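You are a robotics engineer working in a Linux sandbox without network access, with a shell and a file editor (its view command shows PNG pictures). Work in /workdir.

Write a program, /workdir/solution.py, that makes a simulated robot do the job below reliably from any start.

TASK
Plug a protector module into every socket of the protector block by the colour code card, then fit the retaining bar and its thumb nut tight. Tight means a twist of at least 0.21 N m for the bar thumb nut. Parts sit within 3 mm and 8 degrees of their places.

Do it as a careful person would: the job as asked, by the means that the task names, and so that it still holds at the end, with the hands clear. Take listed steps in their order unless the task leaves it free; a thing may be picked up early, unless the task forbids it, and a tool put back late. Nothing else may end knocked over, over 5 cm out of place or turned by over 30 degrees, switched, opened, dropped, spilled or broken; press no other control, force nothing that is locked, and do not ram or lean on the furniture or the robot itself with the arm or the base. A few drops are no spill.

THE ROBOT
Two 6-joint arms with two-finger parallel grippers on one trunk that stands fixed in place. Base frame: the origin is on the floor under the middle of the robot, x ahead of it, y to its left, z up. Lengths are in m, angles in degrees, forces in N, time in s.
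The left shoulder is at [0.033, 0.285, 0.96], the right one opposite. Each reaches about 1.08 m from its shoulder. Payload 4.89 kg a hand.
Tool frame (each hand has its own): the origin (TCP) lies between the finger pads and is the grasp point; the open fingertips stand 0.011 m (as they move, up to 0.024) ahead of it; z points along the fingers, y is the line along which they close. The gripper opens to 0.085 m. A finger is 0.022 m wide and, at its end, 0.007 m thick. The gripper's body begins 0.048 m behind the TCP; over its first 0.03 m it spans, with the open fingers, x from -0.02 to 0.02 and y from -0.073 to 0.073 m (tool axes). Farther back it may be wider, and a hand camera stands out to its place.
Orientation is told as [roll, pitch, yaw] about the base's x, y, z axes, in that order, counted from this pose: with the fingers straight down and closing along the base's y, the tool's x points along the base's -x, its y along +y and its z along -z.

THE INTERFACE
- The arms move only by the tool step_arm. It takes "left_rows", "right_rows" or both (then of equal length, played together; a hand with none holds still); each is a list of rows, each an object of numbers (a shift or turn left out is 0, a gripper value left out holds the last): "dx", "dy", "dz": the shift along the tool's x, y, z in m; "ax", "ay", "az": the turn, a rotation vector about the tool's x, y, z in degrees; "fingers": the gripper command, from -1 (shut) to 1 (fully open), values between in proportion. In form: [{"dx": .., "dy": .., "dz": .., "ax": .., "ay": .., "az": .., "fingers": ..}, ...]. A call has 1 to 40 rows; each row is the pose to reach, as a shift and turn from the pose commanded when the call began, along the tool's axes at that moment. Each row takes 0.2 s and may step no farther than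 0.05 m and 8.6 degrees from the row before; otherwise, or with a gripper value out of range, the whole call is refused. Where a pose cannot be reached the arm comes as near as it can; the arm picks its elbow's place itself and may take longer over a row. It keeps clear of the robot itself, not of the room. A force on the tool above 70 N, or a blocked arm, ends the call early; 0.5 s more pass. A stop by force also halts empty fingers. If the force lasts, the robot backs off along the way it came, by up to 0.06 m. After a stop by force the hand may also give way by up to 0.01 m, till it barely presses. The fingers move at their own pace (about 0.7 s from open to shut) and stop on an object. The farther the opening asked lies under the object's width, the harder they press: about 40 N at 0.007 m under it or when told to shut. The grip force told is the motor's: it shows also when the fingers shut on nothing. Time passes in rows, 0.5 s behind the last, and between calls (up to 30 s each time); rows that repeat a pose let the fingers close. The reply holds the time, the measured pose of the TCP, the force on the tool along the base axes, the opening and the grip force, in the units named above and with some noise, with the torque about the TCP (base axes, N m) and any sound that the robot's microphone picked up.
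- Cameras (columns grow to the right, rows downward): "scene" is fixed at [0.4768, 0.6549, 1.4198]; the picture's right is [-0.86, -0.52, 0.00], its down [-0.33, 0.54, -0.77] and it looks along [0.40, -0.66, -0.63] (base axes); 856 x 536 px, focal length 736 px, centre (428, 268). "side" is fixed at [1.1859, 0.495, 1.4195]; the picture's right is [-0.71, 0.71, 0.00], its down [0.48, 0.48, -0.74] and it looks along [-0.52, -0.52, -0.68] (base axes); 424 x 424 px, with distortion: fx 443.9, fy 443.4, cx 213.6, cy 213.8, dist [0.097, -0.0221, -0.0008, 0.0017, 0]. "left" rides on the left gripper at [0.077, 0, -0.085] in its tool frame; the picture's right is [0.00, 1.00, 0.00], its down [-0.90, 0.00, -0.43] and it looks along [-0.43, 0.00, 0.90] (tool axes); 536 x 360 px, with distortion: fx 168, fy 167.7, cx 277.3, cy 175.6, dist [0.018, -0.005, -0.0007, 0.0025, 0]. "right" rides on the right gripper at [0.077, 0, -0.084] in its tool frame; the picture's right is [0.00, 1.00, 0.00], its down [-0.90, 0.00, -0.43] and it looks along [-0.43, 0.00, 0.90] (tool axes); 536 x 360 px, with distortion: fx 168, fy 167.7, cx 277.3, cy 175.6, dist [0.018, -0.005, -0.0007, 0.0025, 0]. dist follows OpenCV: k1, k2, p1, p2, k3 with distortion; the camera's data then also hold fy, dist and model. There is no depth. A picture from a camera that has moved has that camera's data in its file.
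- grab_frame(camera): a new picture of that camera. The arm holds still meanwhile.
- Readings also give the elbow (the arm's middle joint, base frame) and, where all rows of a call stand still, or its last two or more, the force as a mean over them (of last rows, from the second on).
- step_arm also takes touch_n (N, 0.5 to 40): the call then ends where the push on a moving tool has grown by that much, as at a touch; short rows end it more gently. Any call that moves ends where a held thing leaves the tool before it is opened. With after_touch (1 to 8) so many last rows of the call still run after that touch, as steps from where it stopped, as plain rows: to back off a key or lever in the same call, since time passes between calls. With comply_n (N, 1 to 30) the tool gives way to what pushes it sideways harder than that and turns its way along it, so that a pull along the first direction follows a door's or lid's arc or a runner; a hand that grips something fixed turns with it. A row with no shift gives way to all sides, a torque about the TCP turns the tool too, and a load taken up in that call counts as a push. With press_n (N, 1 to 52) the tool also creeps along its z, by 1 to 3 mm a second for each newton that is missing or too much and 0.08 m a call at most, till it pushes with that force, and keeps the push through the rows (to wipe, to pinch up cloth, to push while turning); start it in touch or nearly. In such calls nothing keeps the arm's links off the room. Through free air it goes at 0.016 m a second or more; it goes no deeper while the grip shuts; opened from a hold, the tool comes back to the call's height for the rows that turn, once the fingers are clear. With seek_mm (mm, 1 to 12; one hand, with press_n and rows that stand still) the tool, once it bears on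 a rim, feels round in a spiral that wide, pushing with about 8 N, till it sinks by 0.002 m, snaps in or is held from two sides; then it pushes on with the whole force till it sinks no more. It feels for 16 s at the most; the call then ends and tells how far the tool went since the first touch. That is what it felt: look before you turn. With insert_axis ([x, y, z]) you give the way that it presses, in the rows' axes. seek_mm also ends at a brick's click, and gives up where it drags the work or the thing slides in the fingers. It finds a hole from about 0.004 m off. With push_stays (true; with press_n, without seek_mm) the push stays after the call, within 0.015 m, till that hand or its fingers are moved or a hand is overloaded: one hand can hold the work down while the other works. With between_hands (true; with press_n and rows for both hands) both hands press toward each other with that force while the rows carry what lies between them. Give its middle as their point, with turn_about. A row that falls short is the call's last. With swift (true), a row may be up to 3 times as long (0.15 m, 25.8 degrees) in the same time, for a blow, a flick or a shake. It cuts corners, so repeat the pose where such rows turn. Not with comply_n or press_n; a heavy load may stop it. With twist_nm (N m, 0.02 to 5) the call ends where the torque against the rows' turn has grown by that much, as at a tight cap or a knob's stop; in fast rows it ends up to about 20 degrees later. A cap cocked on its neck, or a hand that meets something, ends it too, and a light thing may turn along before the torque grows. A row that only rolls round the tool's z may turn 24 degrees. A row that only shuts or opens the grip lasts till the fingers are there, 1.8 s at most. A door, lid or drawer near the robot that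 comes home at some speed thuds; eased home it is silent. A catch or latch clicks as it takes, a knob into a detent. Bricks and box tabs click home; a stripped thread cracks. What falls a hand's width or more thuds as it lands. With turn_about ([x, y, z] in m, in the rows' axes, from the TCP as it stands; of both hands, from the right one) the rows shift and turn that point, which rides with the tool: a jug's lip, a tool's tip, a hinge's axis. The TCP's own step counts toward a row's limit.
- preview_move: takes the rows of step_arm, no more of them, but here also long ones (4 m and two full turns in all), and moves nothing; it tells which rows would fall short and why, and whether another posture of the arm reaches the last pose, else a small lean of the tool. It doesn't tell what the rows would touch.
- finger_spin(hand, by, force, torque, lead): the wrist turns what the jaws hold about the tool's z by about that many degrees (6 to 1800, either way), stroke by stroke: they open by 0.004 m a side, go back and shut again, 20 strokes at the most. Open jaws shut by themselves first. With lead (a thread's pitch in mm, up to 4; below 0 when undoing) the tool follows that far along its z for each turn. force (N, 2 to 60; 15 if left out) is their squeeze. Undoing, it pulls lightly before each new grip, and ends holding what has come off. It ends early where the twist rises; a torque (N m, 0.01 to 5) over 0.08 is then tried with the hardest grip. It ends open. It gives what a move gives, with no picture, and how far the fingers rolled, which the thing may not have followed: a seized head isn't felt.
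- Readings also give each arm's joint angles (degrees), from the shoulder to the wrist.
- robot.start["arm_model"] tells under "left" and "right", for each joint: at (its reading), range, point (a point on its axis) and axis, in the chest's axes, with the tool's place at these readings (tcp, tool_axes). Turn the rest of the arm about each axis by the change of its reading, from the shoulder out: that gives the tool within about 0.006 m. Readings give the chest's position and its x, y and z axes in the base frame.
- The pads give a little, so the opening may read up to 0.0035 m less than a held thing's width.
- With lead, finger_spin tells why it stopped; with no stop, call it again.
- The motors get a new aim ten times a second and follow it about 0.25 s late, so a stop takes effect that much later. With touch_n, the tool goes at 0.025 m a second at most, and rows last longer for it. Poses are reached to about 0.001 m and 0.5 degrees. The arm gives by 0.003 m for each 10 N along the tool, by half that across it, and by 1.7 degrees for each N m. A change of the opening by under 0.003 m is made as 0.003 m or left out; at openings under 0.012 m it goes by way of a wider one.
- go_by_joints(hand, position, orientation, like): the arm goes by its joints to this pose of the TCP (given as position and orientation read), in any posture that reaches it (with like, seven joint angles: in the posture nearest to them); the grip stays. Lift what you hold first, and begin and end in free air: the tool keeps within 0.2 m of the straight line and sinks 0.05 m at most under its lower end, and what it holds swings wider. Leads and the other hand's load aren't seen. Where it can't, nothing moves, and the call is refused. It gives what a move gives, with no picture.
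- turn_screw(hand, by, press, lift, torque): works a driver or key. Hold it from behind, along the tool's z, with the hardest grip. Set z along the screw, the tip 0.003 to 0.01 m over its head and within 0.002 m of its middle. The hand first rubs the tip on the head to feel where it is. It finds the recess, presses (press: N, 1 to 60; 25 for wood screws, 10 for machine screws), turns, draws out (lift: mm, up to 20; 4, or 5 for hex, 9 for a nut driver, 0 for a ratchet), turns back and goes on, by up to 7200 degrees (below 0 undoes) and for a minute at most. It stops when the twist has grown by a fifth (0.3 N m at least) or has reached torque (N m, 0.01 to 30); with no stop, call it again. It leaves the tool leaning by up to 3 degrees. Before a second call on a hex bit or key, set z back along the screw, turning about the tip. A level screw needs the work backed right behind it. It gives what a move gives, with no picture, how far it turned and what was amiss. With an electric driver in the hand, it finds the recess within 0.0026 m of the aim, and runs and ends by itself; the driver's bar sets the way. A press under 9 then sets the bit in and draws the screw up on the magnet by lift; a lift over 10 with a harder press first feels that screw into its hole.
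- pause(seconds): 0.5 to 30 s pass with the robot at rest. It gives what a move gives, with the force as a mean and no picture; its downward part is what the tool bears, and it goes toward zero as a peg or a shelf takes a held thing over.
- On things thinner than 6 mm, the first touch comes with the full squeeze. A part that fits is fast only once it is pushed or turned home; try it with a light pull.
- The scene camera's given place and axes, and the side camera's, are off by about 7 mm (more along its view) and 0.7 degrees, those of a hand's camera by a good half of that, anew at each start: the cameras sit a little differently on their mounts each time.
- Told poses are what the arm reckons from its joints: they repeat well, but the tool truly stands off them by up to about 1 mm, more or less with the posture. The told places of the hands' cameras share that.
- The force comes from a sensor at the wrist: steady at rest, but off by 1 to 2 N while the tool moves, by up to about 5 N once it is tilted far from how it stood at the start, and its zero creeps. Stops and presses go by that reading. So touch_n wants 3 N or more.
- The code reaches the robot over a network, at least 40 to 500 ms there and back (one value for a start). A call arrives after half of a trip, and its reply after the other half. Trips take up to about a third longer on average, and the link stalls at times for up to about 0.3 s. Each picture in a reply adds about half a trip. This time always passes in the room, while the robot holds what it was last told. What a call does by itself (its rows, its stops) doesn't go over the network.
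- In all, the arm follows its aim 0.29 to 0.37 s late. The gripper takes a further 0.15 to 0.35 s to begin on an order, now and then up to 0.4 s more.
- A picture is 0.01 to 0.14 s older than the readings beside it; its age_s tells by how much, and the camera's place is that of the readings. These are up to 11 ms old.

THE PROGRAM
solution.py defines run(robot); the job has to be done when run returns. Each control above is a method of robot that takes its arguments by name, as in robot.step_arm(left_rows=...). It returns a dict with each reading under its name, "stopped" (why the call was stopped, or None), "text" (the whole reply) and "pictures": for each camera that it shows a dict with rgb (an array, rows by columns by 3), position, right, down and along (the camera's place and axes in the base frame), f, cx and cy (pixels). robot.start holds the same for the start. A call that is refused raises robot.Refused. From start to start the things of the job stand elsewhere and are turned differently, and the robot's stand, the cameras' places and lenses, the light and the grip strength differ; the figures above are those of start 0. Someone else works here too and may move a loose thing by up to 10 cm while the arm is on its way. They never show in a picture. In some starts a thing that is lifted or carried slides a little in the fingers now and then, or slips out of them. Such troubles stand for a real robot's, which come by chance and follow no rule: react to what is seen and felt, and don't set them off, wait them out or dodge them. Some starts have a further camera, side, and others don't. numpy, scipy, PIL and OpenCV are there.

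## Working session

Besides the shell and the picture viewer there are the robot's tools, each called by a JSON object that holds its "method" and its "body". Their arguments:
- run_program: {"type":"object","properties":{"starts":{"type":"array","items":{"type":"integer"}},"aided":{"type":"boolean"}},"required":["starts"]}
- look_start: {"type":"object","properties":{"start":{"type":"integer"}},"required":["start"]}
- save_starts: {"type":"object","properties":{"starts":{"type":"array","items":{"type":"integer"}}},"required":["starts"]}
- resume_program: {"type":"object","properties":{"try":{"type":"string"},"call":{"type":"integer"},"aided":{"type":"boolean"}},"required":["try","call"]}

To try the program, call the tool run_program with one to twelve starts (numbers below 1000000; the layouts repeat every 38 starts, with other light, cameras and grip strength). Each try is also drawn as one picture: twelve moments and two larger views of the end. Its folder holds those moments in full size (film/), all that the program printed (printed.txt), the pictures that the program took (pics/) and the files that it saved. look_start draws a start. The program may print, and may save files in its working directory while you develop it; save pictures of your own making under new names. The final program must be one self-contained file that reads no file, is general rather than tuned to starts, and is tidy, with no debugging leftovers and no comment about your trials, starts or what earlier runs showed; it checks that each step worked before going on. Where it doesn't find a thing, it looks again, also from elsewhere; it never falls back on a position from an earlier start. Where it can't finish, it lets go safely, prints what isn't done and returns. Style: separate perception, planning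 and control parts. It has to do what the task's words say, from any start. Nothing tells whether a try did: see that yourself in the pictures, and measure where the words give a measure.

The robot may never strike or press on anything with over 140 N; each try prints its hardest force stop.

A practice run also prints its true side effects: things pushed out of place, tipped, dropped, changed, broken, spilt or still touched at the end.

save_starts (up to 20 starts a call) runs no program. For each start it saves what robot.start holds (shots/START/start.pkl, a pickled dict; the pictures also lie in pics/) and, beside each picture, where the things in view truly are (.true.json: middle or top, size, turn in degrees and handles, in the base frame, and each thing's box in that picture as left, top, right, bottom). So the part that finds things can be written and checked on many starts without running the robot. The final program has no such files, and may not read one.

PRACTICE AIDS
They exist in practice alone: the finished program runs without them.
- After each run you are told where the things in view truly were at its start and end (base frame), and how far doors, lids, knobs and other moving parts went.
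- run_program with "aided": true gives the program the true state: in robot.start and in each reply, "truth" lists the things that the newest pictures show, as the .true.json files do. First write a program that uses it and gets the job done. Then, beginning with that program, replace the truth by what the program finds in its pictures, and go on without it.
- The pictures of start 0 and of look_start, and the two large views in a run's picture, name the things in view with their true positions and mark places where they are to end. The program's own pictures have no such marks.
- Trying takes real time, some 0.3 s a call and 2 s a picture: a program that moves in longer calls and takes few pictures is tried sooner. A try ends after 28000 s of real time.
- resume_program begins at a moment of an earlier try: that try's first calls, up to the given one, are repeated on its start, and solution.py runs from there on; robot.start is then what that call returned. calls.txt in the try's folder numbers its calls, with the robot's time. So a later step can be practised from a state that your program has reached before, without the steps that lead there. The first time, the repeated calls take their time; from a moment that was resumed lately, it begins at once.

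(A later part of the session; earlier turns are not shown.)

```bash
cd /workdir && cat src/25_*.py src/40_*.py src/42_*.py
```

```text
# ---- The things of the job ----

class Thing:
    """Something on the bench. It may sit on a support, and then moves with that."""

    name, solid = "thing", Boxes()
    symmetries = np.array([np.eye(4), turn("z", 180)])
    sure = 0.6  # the score of a fit from which on the thing counts as seen

    def __init__(self, pose):
        self.pose, self.support = pose, None

    @property
    def place(self):
        return self.pose[:3, 3]

    def shape(self):
        return self.solid.at(self.pose)

    def offset(self, pose):
        """How far the thing is from a pose, at its worst corner and by its nearest like pose."""
        corners = self.solid.at(pose).corners()
        return min(norm(self.solid.at(like).corners() - corners, axis=2).max()
                   for like in self.pose @ self.symmetries)

    def edges(self, pose, eye):
        """The edges that the thing shows at a pose to an eye."""
        return silhouette(self.solid, pose, eye, "any")

    def sightings(self, world, pictures, around):
        """Pairs of a fit and a support for this thing, about a pose on the bench."""
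        return []


class Block(Thing):
    name, solid = "protector block", BLOCK
    marks = np.concatenate([
        rectangle(*np.divide(BLOCK_FACE, MM), "any", 4),
        placed(rectangle(3.2, 7, "black"),
               *(socket @ shift(x * MM) for socket in SOCKETS for x in (-4.5, 4.5)))])

    def edges(self, pose, eye):
        return placed(self.marks, pose)

    def sightings(self, world, pictures, around):
        top = raised(around, BLOCK_HEIGHT) @ turn("z", yaw_of(self.pose))
        found = find_flat(pictures, block_pattern, top, 0.55, range(-60, 61, 3), 2 * MM, 6)
        yield world.best_fit(self, pictures, [pose for _, pose in found]), None

    def read(self, pictures):
        """The service printed at each socket; None unless all are clear."""
        words = [read_service(pictures, self.pose @ shift(*np.array(label_places(socket)[1]) * MM),
                              29.6, BLOCK_POSTS.at(self.pose)) for socket in SOCKETS]
        return words if all(words) else None


class Card(Thing):
    name, solid, sure = "colour code card", CARD, 0.52
    marks = np.concatenate([
        rectangle(*np.divide(CARD_SIZE, MM), "any", 8),
        placed(rectangle(27, 22, "black", 4), *(shift(x * MM, y * MM) for x, y in SWATCHES))])

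    def edges(self, pose, eye):
        return placed(self.marks, pose @ CARD_FACE)

    def sightings(self, world, pictures, around):
        """The card is taken to face the robot more or less."""
        facing = np.degrees(np.arctan2(around[1, 3], around[0, 3])) - 90
        planes = [around @ turn("z", facing + yaw) @ shift(y=depth) @ CARD_FACE
                  for yaw in range(-48, 49, 8) for depth in np.arange(0.02, 0.26, 0.02)]
        for picture in pictures:
            _, face = max((find_flat([picture], card_pattern, plane, (0.8, 0.15), [0], 3 * MM)[0]
                           for plane in planes), key=lambda found: found[0])
            middle = picture.on_level(picture.project(face[:3, 3]), world.bench + CARD_FACE[2, 3])
            pose = level(*middle[:2], world.bench, yaw_of(face))
            yield world.fit(self, pictures, level_slack(pose, 12 * MM, 8), pose), None

    def read(self, pictures):
        """The colour printed beside each service; None unless all are clear."""
        face = self.pose @ CARD_FACE
        code = {read_service(pictures, face @ shift((x + 51.5) * MM, y * MM), 65):
                colour_at(pictures, apply(face, np.array([[x, y, 0]]) * MM)) for x, y in SWATCHES}
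        return code if set(code) == set(SERVICES) and set(code.values()) == set(COLOURS) else None


class Holder(Thing):
    name, solid = "module holder", HOLDER
    marks = np.concatenate([
        rectangle(170, 124, "any", 8),
        placed(rectangle(22, 18, "any", 3), *(shift(*pocket[:2, 3]) for pocket in POCKETS))])

    def edges(self, pose, eye):
        return placed(self.marks, pose)

    def sightings(self, world, pictures, around):
        top = raised(around, HOLDER_HEIGHT) @ turn("z", yaw_of(self.pose))
        found = find_flat(pictures, holder_pattern, top, 0.85, range(-88, 92, 4), 2 * MM, 8,
                          world.shapes(world.group(self)))
        yield world.best_fit(self, pictures, [pose for _, pose in found]), None


class Bar(Thing):
    name, solid = "retaining bar", BAR
    marks = np.concatenate([
        rectangle(250, 28, "any", 6), placed(circle(8, "black"), *POSTS),
        placed(edge((125, -13, 0), (125, 13, 0), (1, 0, 0), "any"), *Thing.symmetries)])

    def edges(self, pose, eye):
        return placed(self.marks, pose @ BAR_TOP)

    def sightings(self, world, pictures, around):
        for height in (REST_HEIGHT, 0, HOLDER_HEIGHT):
            found = find_flat(pictures, bar_pattern, raised(around, height) @ BAR_TOP, 0.6,
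                              range(0, 180, 2), 2 * MM, 8, world.shapes())
            yield world.best_fit(self, pictures, [pose @ inv(BAR_TOP) for _, pose in found]), None


class Rest(Thing):
    name, solid = "bar's rest", REST


class Nut(Thing):
    name, solid, sure = "thumb nut", NUT, 0.45
    symmetries = np.array([turn("z", yaw) for yaw in range(0, 360, 15)])

    def edges(self, pose, eye):
        return np.concatenate([silhouette(NUT, pose, eye, "brass"),
                               placed(circle(5, "black"), pose @ NUT_TOP)])

    def sightings(self, world, pictures, around):
        for ground, span, support in world.grounds(around):
            poses = [shift(*spot[:2], ground[2, 3])
                     for spot in dark_spots(pictures, raised(ground, 22 * MM), span, world.shapes())
                     if any(colour_at([p], spot + Boxes.SIGNS * 4 * MM) == "brass"
                            for p in pictures)]
            yield world.best_fit(self, pictures, poses, 10 * MM, 0), support


class Module(Thing):
    solid = MODULE
    core = np.array([(x, 0, z) for x in (-5, 0, 5) for z in (11, 17, 24, 31)]) * MM

    def __init__(self, pose, colour):
        super().__init__(pose)
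        self.colour, self.name = colour, f"{colour} module"

    def edges(self, pose, eye):
        return np.concatenate([silhouette(MODULE_CASE, pose, eye, self.colour),
                               silhouette(MODULE_PINS, pose, eye, "brass", MODULE)])

    def sightings(self, world, pictures, around):
        holder, others = world.one(Holder), union(module.shape() for module in world.all(Module))
        for pose in holder.pose @ POCKETS if holder else ():
            if (MODULE.at(pose).gap(others) > 0
                    and colour_at(pictures, apply(pose, self.core), others) == self.colour):
                yield world.fit(self, pictures, level_slack(pose, MM, 0), pose), holder
        known = world.shapes()
        for ground, span, support in world.grounds(around):
            spots = dark_spots(pictures, raised(ground, 12 * MM), span, known)
            for spot in sorted(spots, key=lambda spot: norm(spot - self.place)):
                if colour_at(pictures, spot + Boxes.SIGNS * 2 * MM, known) == self.colour:
                    yield self.lying(world, pictures, spot, ground[2, 3]), support

    def lying(self, world, pictures, spot, height):
        """The best fit for a module that lies about a spot, on ground of that height."""
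        known = world.shapes()
        nearest = sorted((p for p in pictures if p.shows(spot[None], known)[0]),
                         key=lambda p: norm(p.eye - spot))

        def best(fits):
            return max((found for found in fits if MODULE.at(found.pose).gap(known) > -3.5 * MM),
                       default=Fit(0.0, self.pose))

        rough = best(world.fit(self, nearest[:3], slack(13 * MM, 16, shift(*spot)),
                               level(*spot[:2], height, yaw) @ ON_FACE)
                     for yaw in range(0, 360, 30))
        if rough.score < 0.25:
            return rough
        foot = rough.pose @ inv(ON_FACE)
        return best(world.fit(self, nearest[:5], slack(8 * MM, 12, foot), foot @ flip @ lie)
                    for flip in self.symmetries for lie in (ON_FACE, ON_EDGE))


class World:
    """What is known of the bench: its height, the things on it, and the thing in a hand."""

    def __init__(self):
        self.bench = BENCH_HEIGHT
        self.things = []
        self.missing = []  # things to be looked for, each about its last pose
        self.hold = None
        self.seen = np.zeros((0, 3))  # points of the bench where things of the job have been

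    def all(self, kind):
        return [thing for thing in self.things if isinstance(thing, kind)]

    def one(self, kind):
        return next(iter(self.all(kind)), None)

    def group(self, thing):
        """A thing and all that rides on it."""
        return [thing] + [other for other in self.things if other.support is thing]

    def move(self, thing, pose):
        change = pose @ inv(thing.pose)
        for member in self.group(thing):
            member.pose = change @ member.pose

    def put(self, thing, pose, support=None):
        self.forget(thing)
        self.move(thing, pose)
        thing.support = support
        self.things.append(thing)
        self.seen = np.r_[self.seen, thing.shape().corners().reshape(-1, 3)]

    def forget(self, thing):
        self.things = [other for other in self.things if other is not thing]
        self.missing = [other for other in self.missing if other is not thing]

    def lose(self, thing):
        self.forget(thing)
        self.missing.append(thing)

    def shapes(self, ignore=()):
        return union(thing.shape() for thing in self.things if thing not in ignore)

    def obstacles(self, floor, ignore=()):
        """The known things, a floor that high on the bench, and the clutter beyond the work."""
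        solid = box(6000, 6000, (-100, floor / MM))
        if len(self.seen):
            right, (far, left, _) = self.seen[:, 1].min() / MM - 130, self.seen.max(0) / MM + 100
            tall = (0, TALL_CLUTTER / MM)
            solid += (box((far, 3000), 6000, tall) + box(6000, (left, 3000), tall)
                      + box(6000, (-3000, right), tall))
        return self.shapes(ignore) + solid.at(shift(z=self.bench))

    def grounds(self, around):
        """The level squares where a small thing may lie: middle, span and whose top it is."""
        return [(around, 0.5, None)] + [(thing.pose, 0.24, thing)
                                        for thing in self.all((Holder, Block))]

    def fit(self, thing, pictures, freedom, pose=None, **options):
        """Fits a thing, together with what rides on it, from its own or another pose."""
        group = self.group(thing)
        seats = [(member, inv(thing.pose) @ member.pose) for member in group]
        body = union(member.solid.at(seat) for member, seat in seats).grown(-0.4 * MM)

        def outline(at, picture):
            rows = np.concatenate([member.edges(at @ seat, picture.eye) for member, seat in seats])
            return rows[body.at(at).hit(picture.eye, rows[:, 0] - picture.eye) > 0.995]

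        return fit(pictures, outline, thing.pose if pose is None else pose, freedom,
                   self.shapes(group), **options)

    def best_fit(self, thing, pictures, poses, reach=4 * MM, degrees=3):
        degrees *= not isinstance(thing, Nut)
        return max((self.fit(thing, pictures, level_slack(pose, reach, degrees), pose)
                    for pose in poses), default=Fit(0.0, thing.pose))

    def recognise(self, pictures, point):
        """Puts in place each missing thing that the pictures show about a point."""
        unseen = set()
        for thing in list(self.missing):
            sightings = thing.sightings(self, pictures, shift(*point[:2], self.bench))
            for found, support in () if thing.name in unseen else sightings:
                whole = len(thing.edges(found.pose, pictures[0].eye))
                if found.score > thing.sure and found.count > 0.6 * whole:
                    self.put(thing, found.pose, support)
                    break
            else:
                unseen.add(thing.name)


# ======================================================================================
# Planning
# ======================================================================================

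class Kinematics:
    """One arm in its elbow-up posture, from the robot's arm model."""

    RESERVE = np.array([4, 4, 10, 4, 4, 4])  # degrees kept from each joint's ends

    def __init__(self, model, chest):
        used = [0, 1, 3, 4, 5, 6]
        self.zero = np.array(model["at"])[used]
        self.limits = np.array(model["range"])[used]
        self.limits[4] = 15, 165
        points = (np.array(model["point"]) + chest)[used]
        axes = np.array(model["axis"])[used]
        self.mirror = np.array([1, np.sign(axes[0, 2]), 1])
        self.base = points[0]
        self.upper, self.fore = (norm(np.cross(points[k + 1] - points[k], axes[1])) for k in (1, 2))
        self.aside = abs((points[4] - self.base) @ axes[1])
        self.ahead = abs((points[5] - points[4]) @ axes[4])
        self.length = abs((np.array(model["tcp"]) + chest - points[4]) @ axes[5])

    def joints(self, poses, slack=False):
        """The joint angles for tool poses; not a number where the arm cannot reach."""
        poses = np.asarray(poses)
        x, z = poses[..., :3, 0] * self.mirror, poses[..., :3, 2] * self.mirror
        wrist = (poses[..., :3, 3] - self.base) * self.mirror - self.length * z
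        with np.errstate(invalid="ignore", divide="ignore"):
            pan = (np.arctan2(wrist[..., 1], wrist[..., 0])
                   - np.arcsin(self.aside / norm(wrist[..., :2], axis=-1)))
            outward = np.stack([np.cos(pan), np.sin(pan), 0 * pan], -1)
            across = np.stack([-np.sin(pan), np.cos(pan), 0 * pan], -1)
            link = np.cross(z, across)
            link /= norm(link, axis=-1, keepdims=True)
            end = wrist - self.ahead * link
            far, high = (end * outward).sum(-1), end[..., 2]
            elbow = np.arccos((far ** 2 + high ** 2 - self.upper ** 2 - self.fore ** 2)
                              / (2 * self.upper * self.fore))
            lift = np.arctan2(far, high) - np.arctan2(self.fore * np.sin(elbow),
                                                      self.upper + self.fore * np.cos(elbow))
            pitch = lift + elbow + np.arctan2(link[..., 2], (link * outward).sum(-1))
            swing = np.arccos((z * across).sum(-1))
            roll = np.arctan2((x * np.cross(link, z)).sum(-1), -(x * link).sum(-1))
        angles = np.degrees(np.stack([pan, lift, elbow, pitch, swing, roll], -1))
        room = np.minimum(angles - self.limits[:, 0], self.limits[:, 1] - angles)
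        fits = (room >= (0 if slack else self.RESERVE)).all(-1)
        return np.where(fits[..., None], angles, np.nan)

    def pose(self, joints):
        pan, lift, elbow, pitch, swing, roll = joints
        pose = (turn("z", pan) @ turn("y", lift) @ shift(z=self.upper) @ turn("y", elbow)
                @ shift(0, self.aside, self.fore) @ turn("y", -pitch) @ shift(self.ahead)
                @ turn("x", 90 - swing) @ DOWN @ turn("z", roll) @ shift(z=self.length))
        mirror = np.diag([*self.mirror, 1])
        return shift(*self.base) @ mirror @ pose @ mirror

    def strain(self, poses):
        """A cost that grows toward a straight elbow and a wound wrist; infinite out of reach."""
        joints = self.joints(poses)
        cost = (np.maximum(32 - joints[..., 2], 0) ** 2 / 12
                + np.maximum(np.abs(joints[..., 5]) - 110, 0) / 6)
        return np.where(np.isnan(cost), np.inf, cost)


def leaning(toward, degrees):
    """A turn that tips the vertical toward a compass direction."""
    return turn("z", toward) @ turn("y", degrees) @ turn("z", -toward)


class Planner:
    """Finds reachable, collision-free views and paths in the world as it is known."""

    def __init__(self, start, world, mounts):
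        chest = np.array(start["chest position"])
        self.arms = {hand: Kinematics(start["arm_model"][hand], chest) for hand in HANDS}
        self.world, self.mounts = world, mounts
        leans = [np.eye(4)] + [leaning(toward, degrees) for toward in range(0, 360, 30)
                               for degrees in (12, 24, 36, 46)]
        self.attitudes = np.array([lean @ turn("z", yaw) @ DOWN
                                   for lean in leans for yaw in range(-180, 180, 15)])

    def rest(self, hand):
        """A pose in front of the hand's own shoulder, out of the other arm's way."""
        arm = self.arms[hand]
        return shift(*arm.base + arm.mirror * (0.42, -0.03, 0.03)) @ DOWN

    def view(self, hand, joints, solid, target, reach=0.2, side=UP, yaw=None):
        """The cost and tool pose of the best view of a point from about that far and side."""
        mount = self.mounts[hand]
        sights = np.array([(turn("y", -down) @ turn("x", aside))[:3, 2]
                           for down in (8, -4, 22) for aside in (0, -22, 22)])
        off_centre = np.degrees(np.arccos(np.clip(sights @ sights[0], -1, 1)))
        poses = np.repeat(self.attitudes[:, None], len(sights), 1)
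        looks = np.einsum("aij,sj->asi", self.attitudes[:, :3, :3], sights)
        poses[..., :3, 3] = target - reach * looks - poses[..., :3, :3] @ mount[:3, 3]
        cost = (np.degrees(np.arccos(np.clip(-looks @ unit(side), -1, 1)))
                + 0.6 * off_centre + 0.3 * self.arms[hand].strain(poses)
                + 0.04 * np.nan_to_num(np.abs(self.arms[hand].joints(poses) - joints).max(-1)))
        if yaw is not None:
            facing = np.degrees(np.arctan2(-poses[..., 1, 0], -poses[..., 0, 0]))
            cost += 0.4 * np.abs((facing - yaw + 180) % 360 - 180)
        cost, poses = cost.ravel(), poses.reshape(-1, 4, 4)
        obstacles = self.world.obstacles(LOW_CLUTTER)
        for k in np.argsort(cost)[:np.isfinite(cost).sum()]:
            pose = self.clear_of(poses[k], solid, TALL_CLUTTER)
            if np.isfinite(self.arms[hand].strain(pose)) and solid.at(pose).gap(obstacles) > 8 * MM:
                return cost[k], pose
        return np.inf, None

    def clear_of(self, pose, solid, floor, least=0.0):
        """The pose raised, by some height at least, till a solid passes over clutter."""
        return raised(pose, max(least, self.world.bench + floor + 0.01 - solid.at(pose).bottom()))

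    def hover(self, tool, solid):
        """Where a hand waits straight over a pose."""
        return self.clear_of(tool, solid, LOW_CLUTTER, 0.05)

    def peek(self, hand, tool, solid):
        """A pose as high as the hover, from which the fingers do not hide their goal."""
        hover = self.hover(tool, solid)
        backed = tool @ shift(z=distance(tool, hover) / tool[2, 2])
        return backed if tool[2, 0] > 0.1 and np.isfinite(self.arms[hand].strain(backed)) else hover

    def path(self, hand, start, goal, solid, others):
        """The lowest clear way between two poses: up, across and down."""
        floor = TALL_CLUTTER if self.world.missing else LOW_CLUTTER
        obstacles = self.world.obstacles(floor) + others
        start = self.over(hand, start, self.clear_of(start, solid, floor - 3 * MM)[2, 3])
        needed = min(8 * MM, *(solid.at(end).gap(obstacles) - 2 * MM for end in (start, goal)))
        top = max(start[2, 3], goal[2, 3])
        for height in (0, *top + np.array([0, 0.015, 0.03, 0.05, 0.075, 0.1, 0.14])):
            corners = [start, self.over(hand, start, height), self.over(hand, goal, height), goal]
            legs = [self.sweep(hand, *leg) for leg in itertools.pairwise(corners)]
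            way = sum(legs, [start])
            if all(legs) and all(solid.at(pose).gap(obstacles, 0.01) >= needed for pose in way):
                return way
        raise Trouble(f"the {hand} hand has no clear way")

    def over(self, hand, pose, height):
        """The pose lifted to a height, drawn in toward the shoulder if the reach asks for it."""
        if height <= pose[2, 3]:
            return pose
        arm, pose = self.arms[hand], raised(pose, height - pose[2, 3])
        for _ in range(12):
            if np.isfinite(arm.strain(pose)):
                break
            pose = raised(pose, 8 * MM, unit((arm.base - pose[:3, 3]) * (1, 1, 0)))
        return pose

    def sweep(self, hand, start, goal):
        """Close-set poses along the straight line in the joints; none if out of reach."""
        arm = self.arms[hand]
        if distance(start, goal) < 0.02 and angle(start, goal) < 3:
            return [goal]
        first, last = arm.joints([start, goal], slack=True)
        if np.isnan(first + last).any():
            return []
        count = int(max(distance(start, goal) / 0.01, np.abs(last - first).max() / 4)) + 1
        return [arm.pose(first + (last - first) * k / count) for k in range(1, count)] + [goal]
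```

```bash
cd /workdir && cat src/44_*.py src/60_*.py src/62_*.py
```

```text
# ---- Ways to hold the things, and places to put them ----

@dataclass(eq=False)
class Grasp:
    style: str
    tool: np.ndarray  # the tool's pose in the thing's frame
    up: np.ndarray  # the thing's axis from which the fingers come
    width: float
    cost: float
    exact: bool  # whether the thing sits squarely on the pads
    squeeze: float = 12 * MM  # how far under the width the fingers are sent
    lands: bool = False  # whether the fingertips are set down on the thing before they shut


def pinches(style, point, closings, up, width, room, tilts, offsets=(0,), rolls=(0,), cost=0,
            exact=True, **options):
    """Grasps about a point of a thing, with that much room for the tips beyond it (in mm).

    A tilt turns the hand about the closing line, camera upward, and a roll leans it along that
    line. An offset moves the hand across the closing line.
    """
    grasps = []
    for closing, tilt, offset, roll in itertools.product(closings, tilts, offsets, rolls):
        tool = (shift(*np.multiply(point, MM)) @ frame(closing, -up) @ shift(offset * MM)
                @ turn("x", roll) @ turn("y", tilt))
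        along, across, ahead = np.abs(up @ tool[:3, :3])
        depth = (room - 11 * along - (width / 2 + 10) * across) / ahead
        grasps.append(Grasp(style, tool @ shift(z=depth * MM - fingertip(width * MM)), up,
                            width * MM, cost + tilt ** 2 / 40 + roll ** 2 / 3 + offset ** 2 / 10,
                            exact and not roll, **options))
    return grasps


LEANS = (0, -10, 10, -20, 20)
LIGHTLY = dict(exact=False, squeeze=4.5 * MM)
GRASPS = {
    Module: (
        pinches("handle", (0, 0, 30), [Y], UP, 7, 10, [0], lands=True)
        + pinches("handle", (0, 0, 30), [Y], UP, 7, 10, range(10, 51, 10), [5], lands=True)
        + pinches("handle", (0, 0, 30), [Y], UP, 7, 10, (-10, -20, -30), [-5], cost=8, lands=True)
        + pinches("edges", (0, 0, 6), [X, -X], Y, 20, 6, LEANS, (0, -5, 5))
        + pinches("edges", (0, 0, 10), [X, -X], Y, 20, 6.5, LEANS, (0, -7, 7, -13, 13),
                  (0, -14, 14), exact=False)
        + pinches("faces", (0, 0, 6), [Y, -Y], X, 16, 8, LEANS, (0, -5, 5), (0, -14, 14))
        + pinches("tab", (0, 0, 34), [X, -X], Y, 18, 3, LEANS, cost=15, exact=False)
        + pinches("tab", (0, 0, 34), [Y, -Y], X, 7, 8, LEANS, cost=15, exact=False)
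        + pinches("shoulder", (0, 6, 10), [UP, -UP], Y, 20, 2.5, LEANS, (0, -5, 5, -10, 10),
                  cost=20, lands=True, **LIGHTLY)
        + pinches("ends", (0, 0, 14.5), [UP, -UP], Y, 47, 6, LEANS + (30,), (0, -5, 5, -10, 10),
                  cost=20, **LIGHTLY)
        + pinches("ends", (0, 0, 14.5), [UP, -UP], X, 47, 8, LEANS + (30,), (0, -7, 7),
                  cost=20, **LIGHTLY)),
    Bar: (
        pinches("end", (111, 0, 3), [Y], UP, 28, 8, range(-24, 49, 12))
        + pinches("end", (111, 0, 3), [Y], UP, 28, 2, (0, 8), cost=20)
        + pinches("end", (111, 0, 3), [Y], UP, 28, 12, range(-15, 46, 15),
                  rolls=(-16, -13, -10, -7, -4, 4, 7, 10, 13, 16))),
    Nut: pinches("head", (0, 0, 19.5), [Y], UP, 27.5, 10, range(-30, 41, 10)),
}
SPINNING_GRASP, = pinches("head", (0, 0, 19.5), [Y], UP, 27.5, 6, [0])


@dataclass(eq=False)
class Seat:
    support: type
    offset: np.ndarray  # the pose of what sits there, in the support's frame
    depth: float = 0.0  # how far a thing is guided on its way in; zero for open ground
    snaps: bool = False  # whether it takes a firm push

    def pose(self, world):
        return world.one(self.support).pose @ self.offset

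    def holds(self, thing, world):
        return thing.offset(self.pose(world)) < 2.5 * MM


SOCKET_SEATS = [Seat(Block, socket, 9 * MM, snaps=True) for socket in SOCKETS]
BAR_SEAT = Seat(Block, shift(z=21 * MM), 17 * MM)
NUT_SEAT = Seat(Block, shift(z=33 * MM), 3 * MM)

# Where a thing can be put down to be taken again, by the other hand or with another grasp.
RELAYS = {
    Module: ([Seat(Holder, pocket, 6 * MM) for pocket in POCKETS]
             + [Seat(Holder, shift(x * MM, y * MM) @ turn("z", yaw) @ lie) for x in (-42, 0, 42)
                for y in (-21, 21) for yaw in (-90, 90) for lie in (ON_FACE, ON_EDGE)]),
    Bar: [Seat(Holder, shift(y=y * MM)) for y in (-40, 0, 40)],
    Nut: [Seat(Holder, shift(x * MM, y * MM)) for x in (-42, 0, 42) for y in (-21, 21)],
}


@dataclass(frozen=True)
class Step:
    """A hand takes hold of a thing or, if a seat is given, puts it there."""
    thing: Thing
    hand: str
    grasp: Grasp
    seat: Seat = None

    @property
    def kind(self):
        return self.thing, self.hand, self.grasp.style, self.seat


@dataclass(order=True)
class Access:
    """How a step is done: with which of the thing's like poses, and how far the fingers open."""
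    cost: float
    pose: np.ndarray = field(compare=False, default=None)
    opening: float = 0.0
    giver: np.ndarray = field(compare=False, default=None)  # the other tool, in a hand-over


class Router:
    """Finds the steps that bring a thing to a seat: straight, from hand to hand or by a relay."""

    HAND_OVER, RELAY, FAILURE = 30, 45, 25  # costs, on the scale of the grasps' and the strain

    def __init__(self, planner):
        self.planner, self.world = planner, planner.world
        self.failures = Counter()

    def blame(self, step):
        self.failures[step.kind] += 1

    def route(self, goals):
        """The cheapest steps that fill one of the goals, a dict from seats to fitting things."""
        queue, order, done = [], itertools.count(), set()

        def offer(cost, steps, checked=False):
            heapq.heappush(queue, (cost, next(order), steps, checked))

        if self.world.hold:
            offer(0, [self.world.hold], checked=True)
        else:
            for thing in dict.fromkeys(itertools.chain(*goals.values())):
                for hand, grasp in itertools.product(HANDS, GRASPS[type(thing)]):
                    offer(grasp.cost, [Step(thing, hand, grasp)])
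        while queue:
            cost, _, steps, checked = heapq.heappop(queue)
            last = steps[-1]
            state = (last.thing.name, last.seat or (last.hand, last.grasp))
            if state in done or np.isinf(cost):
                continue
            if not checked:
                offer(cost + self.effort(*steps[:-3:-1]), steps, checked=True)
            elif last.seat in goals:
                return steps[1:] if self.world.hold else steps
            else:
                done.add(state)
                for extra, step in self.sequels(last, goals):
                    offer(cost + extra, steps + [step])
        return None

    def sequels(self, last, goals):
        """The steps that may follow one, each with the least that it costs."""
        thing, grasp = last.thing, last.grasp
        if last.seat:
            for hand, other in itertools.product(HANDS, GRASPS[type(thing)]):
                yield other.cost, Step(thing, hand, other)
            return
        for seat in [seat for seat in goals if thing in goals[seat]] + RELAYS[type(thing)]:
            if self.world.one(seat.support) and (grasp.exact or not seat.depth):
                yield self.RELAY * (seat not in goals), Step(thing, last.hand, grasp, seat)
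        if grasp.exact and grasp.style in ("edges", "faces"):
            for other in GRASPS[Module]:
                if other.style == "handle":
                    yield self.HAND_OVER + other.cost, Step(thing, OTHER[last.hand], other)

    def effort(self, step, before=None):
        """What a step costs after another, over its least; infinite if it cannot be done."""
        if step.seat:
            access = self.access(step, step.seat.pose(self.world))
        elif before is None:
            access = self.access(step, step.thing.pose)
        elif before.seat:
            access = self.access(step, before.seat.pose(self.world))
        else:
            access = self.meeting(before, step)
        failures = self.failures[step.kind]
        return access.cost + self.FAILURE * failures if failures < 4 else np.inf

    def access(self, step, pose, joints=None):
        """The best way for the fingers to come to, or leave, the step's thing at a pose."""
        thing, grasp, arm = step.thing, step.grasp, self.planner.arms[step.hand]
        poses, best = pose @ thing.symmetries, Access(np.inf)
        poses = poses[poses[:, 2, :3] @ grasp.up > 0.8]
        if not len(poses):
            return best
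        tools = poses @ grasp.tool
        laden = finger_solid(grasp.width) + thing.solid.at(inv(grasp.tool))
        rise = distance(tools[0], self.planner.hover(tools[0], laden))
        costs = arm.strain([tools, raised(tools, rise)]).max(0) + 5 * norm(pose[:3, 3] - arm.base)
        if joints is not None:
            costs += 0.03 * np.nan_to_num(np.abs(arm.joints(tools) - joints).max(-1))
        if np.isinf(costs).all():
            return best
        if step.seat:
            around = self.world.shapes([thing, self.world.one(step.seat.support)])
            if thing.solid.at(pose).gap(around) < (-MM if step.seat.depth else 2.5 * MM):
                return best
        neighbours, obstacles = self.world.shapes([thing]), self.world.obstacles(0, [thing])
        for k in np.argsort(costs):
            for play in (5 * MM, 3 * MM, 1.5 * MM):
                opening = grasp.width + 2 * play
                if (costs[k] + self.risk(play) < best.cost
                        and hand_solid(opening).at(tools[k]).gap(obstacles, 2 * MM) > 0.4 * MM):
                    room = finger_solid(opening).at(raised(tools[k], 3 * MM)).gap(neighbours, play)
                    best = min(best, Access(costs[k] + self.risk(room), poses[k], opening))
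        return best

    @staticmethod
    def risk(room):
        return 80 * max(0, 1 - room / (4.5 * MM)) ** 2

    def meeting(self, giver, taker):
        """Where two hands meet, low over the work, to pass a thing from one grasp to another."""
        held = giver.grasp.tool
        middle = np.mean([thing.place for thing in self.world.all((Block, Holder))], 0)
        choices = np.array(list(itertools.product((0, 0.04, 0.08), (0, -20, 20), (0, 20, 40))))
        side = turn("z", 180 * (giver.hand == "left")) @ DOWN
        spots = np.array([level(middle[0] - back, middle[1], self.world.bench + 0.12, yaw)
                          @ turn("y", -pitch) @ side for back, yaw, pitch in choices])
        opening, best = taker.grasp.width + 14 * MM, Access(np.inf)
        for flip in taker.thing.symmetries:
            taken = flip @ taker.grasp.tool
            solids = hand_solid(giver.grasp.width).at(held), hand_solid(opening).at(taken)
            room = Boxes.gap(*solids, 5 * MM)
            if room < MM:
                continue
            poses = spots @ inv(frame(held[:3, 2] - taken[:3, 2], held[:3, 2] + taken[:3, 2]))
            costs = (self.planner.arms[giver.hand].strain(poses @ held)
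                     + self.planner.arms[taker.hand].strain(poses @ taken)
                     + np.abs(choices) @ (50, 0.1, 0.1) + self.risk(room) / 2)
            for k in np.argsort(costs):
                if costs[k] < best.cost and union(solids).at(poses[k]).gap(
                        self.world.obstacles(LOW_CLUTTER), 0.012) > 0.01:
                    best = Access(costs[k], poses[k] @ flip, opening, poses[k] @ held)
        return best


# ======================================================================================
# Control
# ======================================================================================

class Rig:
    """The robot's calls in terms of poses. Every move counts from the measured pose."""

    ROW_TIME, MOST_ROWS = 0.2, 40

    def __init__(self, robot):
        self.robot, self.reading = robot, robot.start
        self.sounds = ""
        self.mounts = {}
        for hand in HANDS:
            data = robot.start.get("pictures", {}).get(hand) or self.frame(hand)
            self.mounts[hand] = inv(self.pose(hand)) @ Picture(data).told

    def call(self, control, **arguments):
        try:
            self.reading = getattr(self.robot, control)(**arguments)
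        except self.robot.Refused as refusal:
            raise Trouble(f"the robot refused a move ({refusal})") from refusal
        self.sounds += f" {self.reading.get('heard', '')}"
        return self.reading["stopped"]

    def pose(self, hand):
        roll, pitch, yaw = self.reading[f"{hand}_orientation"]
        return (level(*self.reading[f"{hand}_position"], yaw)
                @ turn("y", pitch) @ turn("x", roll) @ DOWN)

    def joints(self, hand):
        return np.delete(self.reading[f"{hand}_joint angles"], 2)

    def opening(self, hand):
        return float(np.clip(self.reading[f"{hand}_grip_width"], 0, FULLY_OPEN))

    def frame(self, camera):
        return self.robot.grab_frame(camera=camera)["pictures"][camera]

    def picture(self, camera):
        if camera not in HANDS:
            return Picture(self.frame(camera))
        return Picture(self.frame(camera), camera, self.pose(camera), self.opening(camera),
                       self.mounts)

    def play(self, hand, poses, opening=None, **options):
        """Sends one row for each pose; tells why the arm stopped early, if it did."""
        origin = self.pose(hand)
        for first in range(0, len(poses), self.MOST_ROWS):
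            batch, rows = poses[first:first + self.MOST_ROWS], []
            for pose in batch:
                step = motion_of(inv(origin) @ pose)
                values = map(float, np.r_[step[:3], np.degrees(step[3:])])
                rows.append(dict(zip(("dx", "dy", "dz", "ax", "ay", "az"), values)))
                if opening is not None:
                    rows[-1]["fingers"] = float(np.clip(2 * opening / FULLY_OPEN - 1, -1, 1))
            stopped = self.call("step_arm", **{f"{hand}_rows": rows}, **options)
            if stopped:
                return stopped
            origin = batch[-1]
        return None

    def follow(self, hand, path, speed=0.2, opening=None, **options):
        """Moves through the poses of a path, starting and ending softly."""
        path = [self.pose(hand), *path]
        marks = np.cumsum([0] + [max(distance(a, b) / (speed * self.ROW_TIME), angle(a, b) / 8.2,
                                     1e-6) for a, b in zip(path, path[1:])])
        steps = np.r_[0.5, np.ones(max(0, int(np.ceil(marks[-1] - 1.25)))), 0.55, 0.2, 0]
        poses = []
        for mark in np.cumsum(steps) / steps.sum() * marks[-1]:
            k = min(np.searchsorted(marks, mark), len(path) - 1)
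            poses.append(between(path[k - 1], path[k],
                                 (mark - marks[k - 1]) / (marks[k] - marks[k - 1])))
        return self.play(hand, poses, opening, **options)

    def feel(self, hand, goal, force=4, speed=0.024, then=()):
        """Moves straight to a pose; tells whether it touched something on the way."""
        start = self.pose(hand)
        count = int(max(distance(start, goal) / (speed * self.ROW_TIME), angle(start, goal) / 4)) + 1
        poses = [between(start, goal, (k + 1) / count) for k in range(count)]
        return bool(self.play(hand, [*poses, *then], touch_n=force))

    def aimed(self, hand, tool, point):
        """A pose that meets a point as the given one does, but with the hand turned as it is.

        The arm ignores very small turns, so the last stretch to a goal is a pure shift.
        """
        pose = self.pose(hand)
        return shift(*point - apply(pose @ inv(tool), point)) @ pose

    def grip(self, hand, opening):
        self.play(hand, [self.pose(hand)], opening)
        return self.opening(hand)


class Mover:
    """Takes the hands from pose to pose, and minds what they hold."""

    def __init__(self, rig, planner):
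        self.rig, self.planner, self.world = rig, planner, planner.world

    def load(self, hand):
        hold = self.world.hold
        return hold.thing.solid.at(inv(hold.grasp.tool)) if hold and hold.hand == hand else Boxes()

    def solid(self, hand, opening=None):
        return hand_solid(round(opening or self.rig.opening(hand), 3)) + self.load(hand)

    def travel(self, hand, goal, opening=None, alone=True):
        """Goes to a pose by a clear way. Unless they are to meet, the other hand makes room."""
        other = OTHER[hand]
        if alone:
            self.park(other)
        path = self.planner.path(hand, self.rig.pose(hand), goal, self.solid(hand, opening),
                                 self.solid(other).at(self.rig.pose(other)))
        if distance(self.rig.pose(hand), path[0]) > 0.02 and opening is not None:
            self.glide(hand, path[:1])
        self.glide(hand, path, opening=opening)

    def glide(self, hand, path, speed=0.22, opening=None):
        stopped = self.rig.follow(hand, path, speed, opening)
        self.check_hold()
        if stopped or distance(self.rig.pose(hand), path[-1]) > 8 * MM:
            raise Trouble(f"the {hand} hand did not get through ({stopped or 'it fell short'})")

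    def feel(self, hand, goal, **how):
        touched = self.rig.feel(hand, goal, **how)
        self.check_hold()
        return touched

    def withdraw(self, hand, way=UP, length=0.045):
        self.glide(hand, [raised(self.rig.pose(hand), length, way)], speed=0.07)

    def park(self, hand):
        if distance(self.rig.pose(hand), self.planner.rest(hand)) > 0.02:
            self.travel(hand, self.planner.rest(hand), alone=False)

    def check_hold(self):
        """Keeps track of the held thing, and notices if it has left the fingers."""
        hold = self.world.hold
        if not hold:
            return
        hold.thing.pose = self.rig.pose(hold.hand) @ inv(hold.grasp.tool)
        if ("left the tool" in (self.rig.reading["stopped"] or "")
                or self.rig.opening(hold.hand) < hold.grasp.width - 3.5 * MM):
            self.world.hold = None
            self.world.lose(hold.thing)
            self.rig.grip(hold.hand, hold.grasp.width + 6 * MM)
            raise Trouble(f"the {hold.thing.name} slipped out of the {hold.hand} hand")


class Lookout:
    """Moves the hand cameras about to find things and to keep the world up to date."""

    def __init__(self, mover):
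        self.mover, self.rig = mover, mover.rig
        self.planner, self.world = mover.planner, mover.world

    def picture(self, hand):
        picture = self.rig.picture(hand)
        picture.load = self.mover.load(hand).grown(2 * MM).at(picture.tool)
        return picture

    def view(self, point, hands=HANDS, opening=FULLY_OPEN, **how):
        """A picture of a point by the best placed hand, in a list; empty if none gets there."""
        if self.world.hold:
            hands, opening = [self.world.hold.hand], None
        views = []
        for hand in hands:
            cost, pose = self.planner.view(hand, self.rig.joints(hand),
                                           self.mover.solid(hand, opening), point, **how)
            if pose is not None:
                views.append((cost + 50 * distance(pose, self.rig.pose(hand)), hand, pose))
        if not views:
            return []
        _, hand, pose = min(views)
        self.mover.travel(hand, pose, opening)
        return [self.picture(hand)]

    def circle(self, point, count=5, reach=0.17):
        """Pictures of a point from all round."""
        return sum((self.view(point, reach=reach, side=leaning(bearing, 35)[:3, 2])
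                    for bearing in 180 + np.arange(count) * 360 / count), [])

    def sight_block(self, hand, guesses):
        """Looks at guessed poses of the block, then all over the bench, till it is in mid view."""
        height, told = self.world.bench + BLOCK_HEIGHT, self.rig.mounts[hand]
        for guess in [*guesses, *(shift(x, y, height) for x in (0.8, 0.6) for y in (0.2, -0.1))]:
            for lean in (0, -0.3, 0.3):
                pictures = self.view(guess[:3, 3], [hand], side=(lean, 0, 1), yaw=0)
                if not pictures:
                    break
                mount_from_fingers(pictures, told)
                _, pose = find_block(pictures[0], shift(*guess[:3, 3]), 0.6)
                if len(socket_marks(pictures[0], pose, 3 * MM)) >= 3:
                    if distance(pose, guess) < 0.04:
                        return pose, pictures
                    guess = pose
        raise Trouble("the protector block was not found")

    def study_block(self, hand, guesses):
        """Measures the block and the hand's camera mount from several sides."""
        told, outward = self.rig.mounts[hand], self.planner.arms[hand].mirror
        for _ in range(4):
            pose, pictures = self.sight_block(hand, guesses)
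            for opening, side, yaw in ((0.04, (0, -0.2, 1), 95), (0.025, (-0.7, 0, 1), 0),
                                       (FULLY_OPEN, (0, 0.4, 1), -95)):
                pictures += self.view(pose[:3, 3], [hand], opening, side=outward * side,
                                      yaw=outward[1] * yaw)
            mount_from_fingers(pictures, told)
            pose, sound = calibrate(pictures, told, pose)
            if len(sound) >= 3 and pictures[-1] in sound:
                return pose, sound
            guesses = [pose]
        raise Trouble("the protector block could not be measured")

    def read(self, thing, face, pictures, hands=HANDS):
        """What is printed on a thing's face; more pictures are taken till that is clear."""
        for yaw in (0, 90, -90, 45, -45, 135, -135):
            if reading := thing.read(pictures):
                return reading
            side = turn("z", yaw / 4)[:3, :3] @ face[:3, 2] + UP - 0.3 * X
            pictures = pictures + self.view(face[:3, 3], hands, side=side, yaw=yaw)
        raise Trouble(f"the {thing.name} could not be read")

    def search(self):
        """Looks in widening rings about each missing thing; gives up on those it cannot find."""
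        world, absent = self.world, []
        while world.missing:
            thing, pictures = world.missing[0], []
            middle = np.r_[thing.place[:2], world.bench + 0.02]
            for radius, count in ((0.08, 4), (0.19, 6), (0.32, 8)):
                for bearing in np.arange(count) * 360 / count:
                    if thing not in world.missing:
                        break
                    point = middle + radius * turn("z", bearing)[:3, 1]
                    picture = self.view(point, reach=0.21)
                    pictures += picture
                    if picture and len(pictures) >= 4:
                        focus = middle if len(pictures) == 4 else point
                        pictures.sort(key=lambda picture: norm(picture.eye - focus))
                        world.recognise(pictures[:4], focus)
            if thing in world.missing:
                world.forget(thing)
                absent.append(thing)
        return absent

    def confirm(self, thing, picture):
        """Measures a thing afresh from close by, and notices if it has gone from its place."""
        for part in filter(None, (thing.support, thing)):
            near, wide = (functools.partial(self.world.best_fit, part, [picture], [part.pose],
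                                            reach * MM, degrees)
                          for reach, degrees in ((4, 4), (12, 12)))
            found = near()
            if found.score < part.sure:
                found = max(found, wide())
            note("confirm", part, found)
            if found.score < part.sure - 0.1:
                self.world.lose(part)
                raise Trouble(f"the {part.name} is not where it was")
            self.world.move(part, found.pose)

    def confirm_hold(self, picture, felt=False):
        """Measures how the held thing sits between the pads, where it may have slid.

        One picture tells little along its line of sight, so the thing is taken to have slid
        across that line, or on a level if its height has just been felt.
        """
        hold, bare, tool = self.world.hold, copy.copy(picture), picture.tool
        bare.load, pads = Boxes(), apply(tool, (0, 0, fingertip(hold.grasp.width)))
        slide = np.cross(UP if felt else pads - picture.eye, tool[:3, 1])
        plane = shift(*pads) @ frame(slide, tool[:3, 1])
        moves = shift(y=6 * MM), turn("z", 6), shift(x=(0.3 if felt else 1) * MM), turn("x", 0.5)
        found = self.world.fit(hold.thing, [bare], [(plane, motion_of(move)) for move in moves])
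        note("held", hold.thing, found)
        if found.score > hold.thing.sure - 0.1:
            hold.grasp.tool = inv(found.pose) @ tool
```

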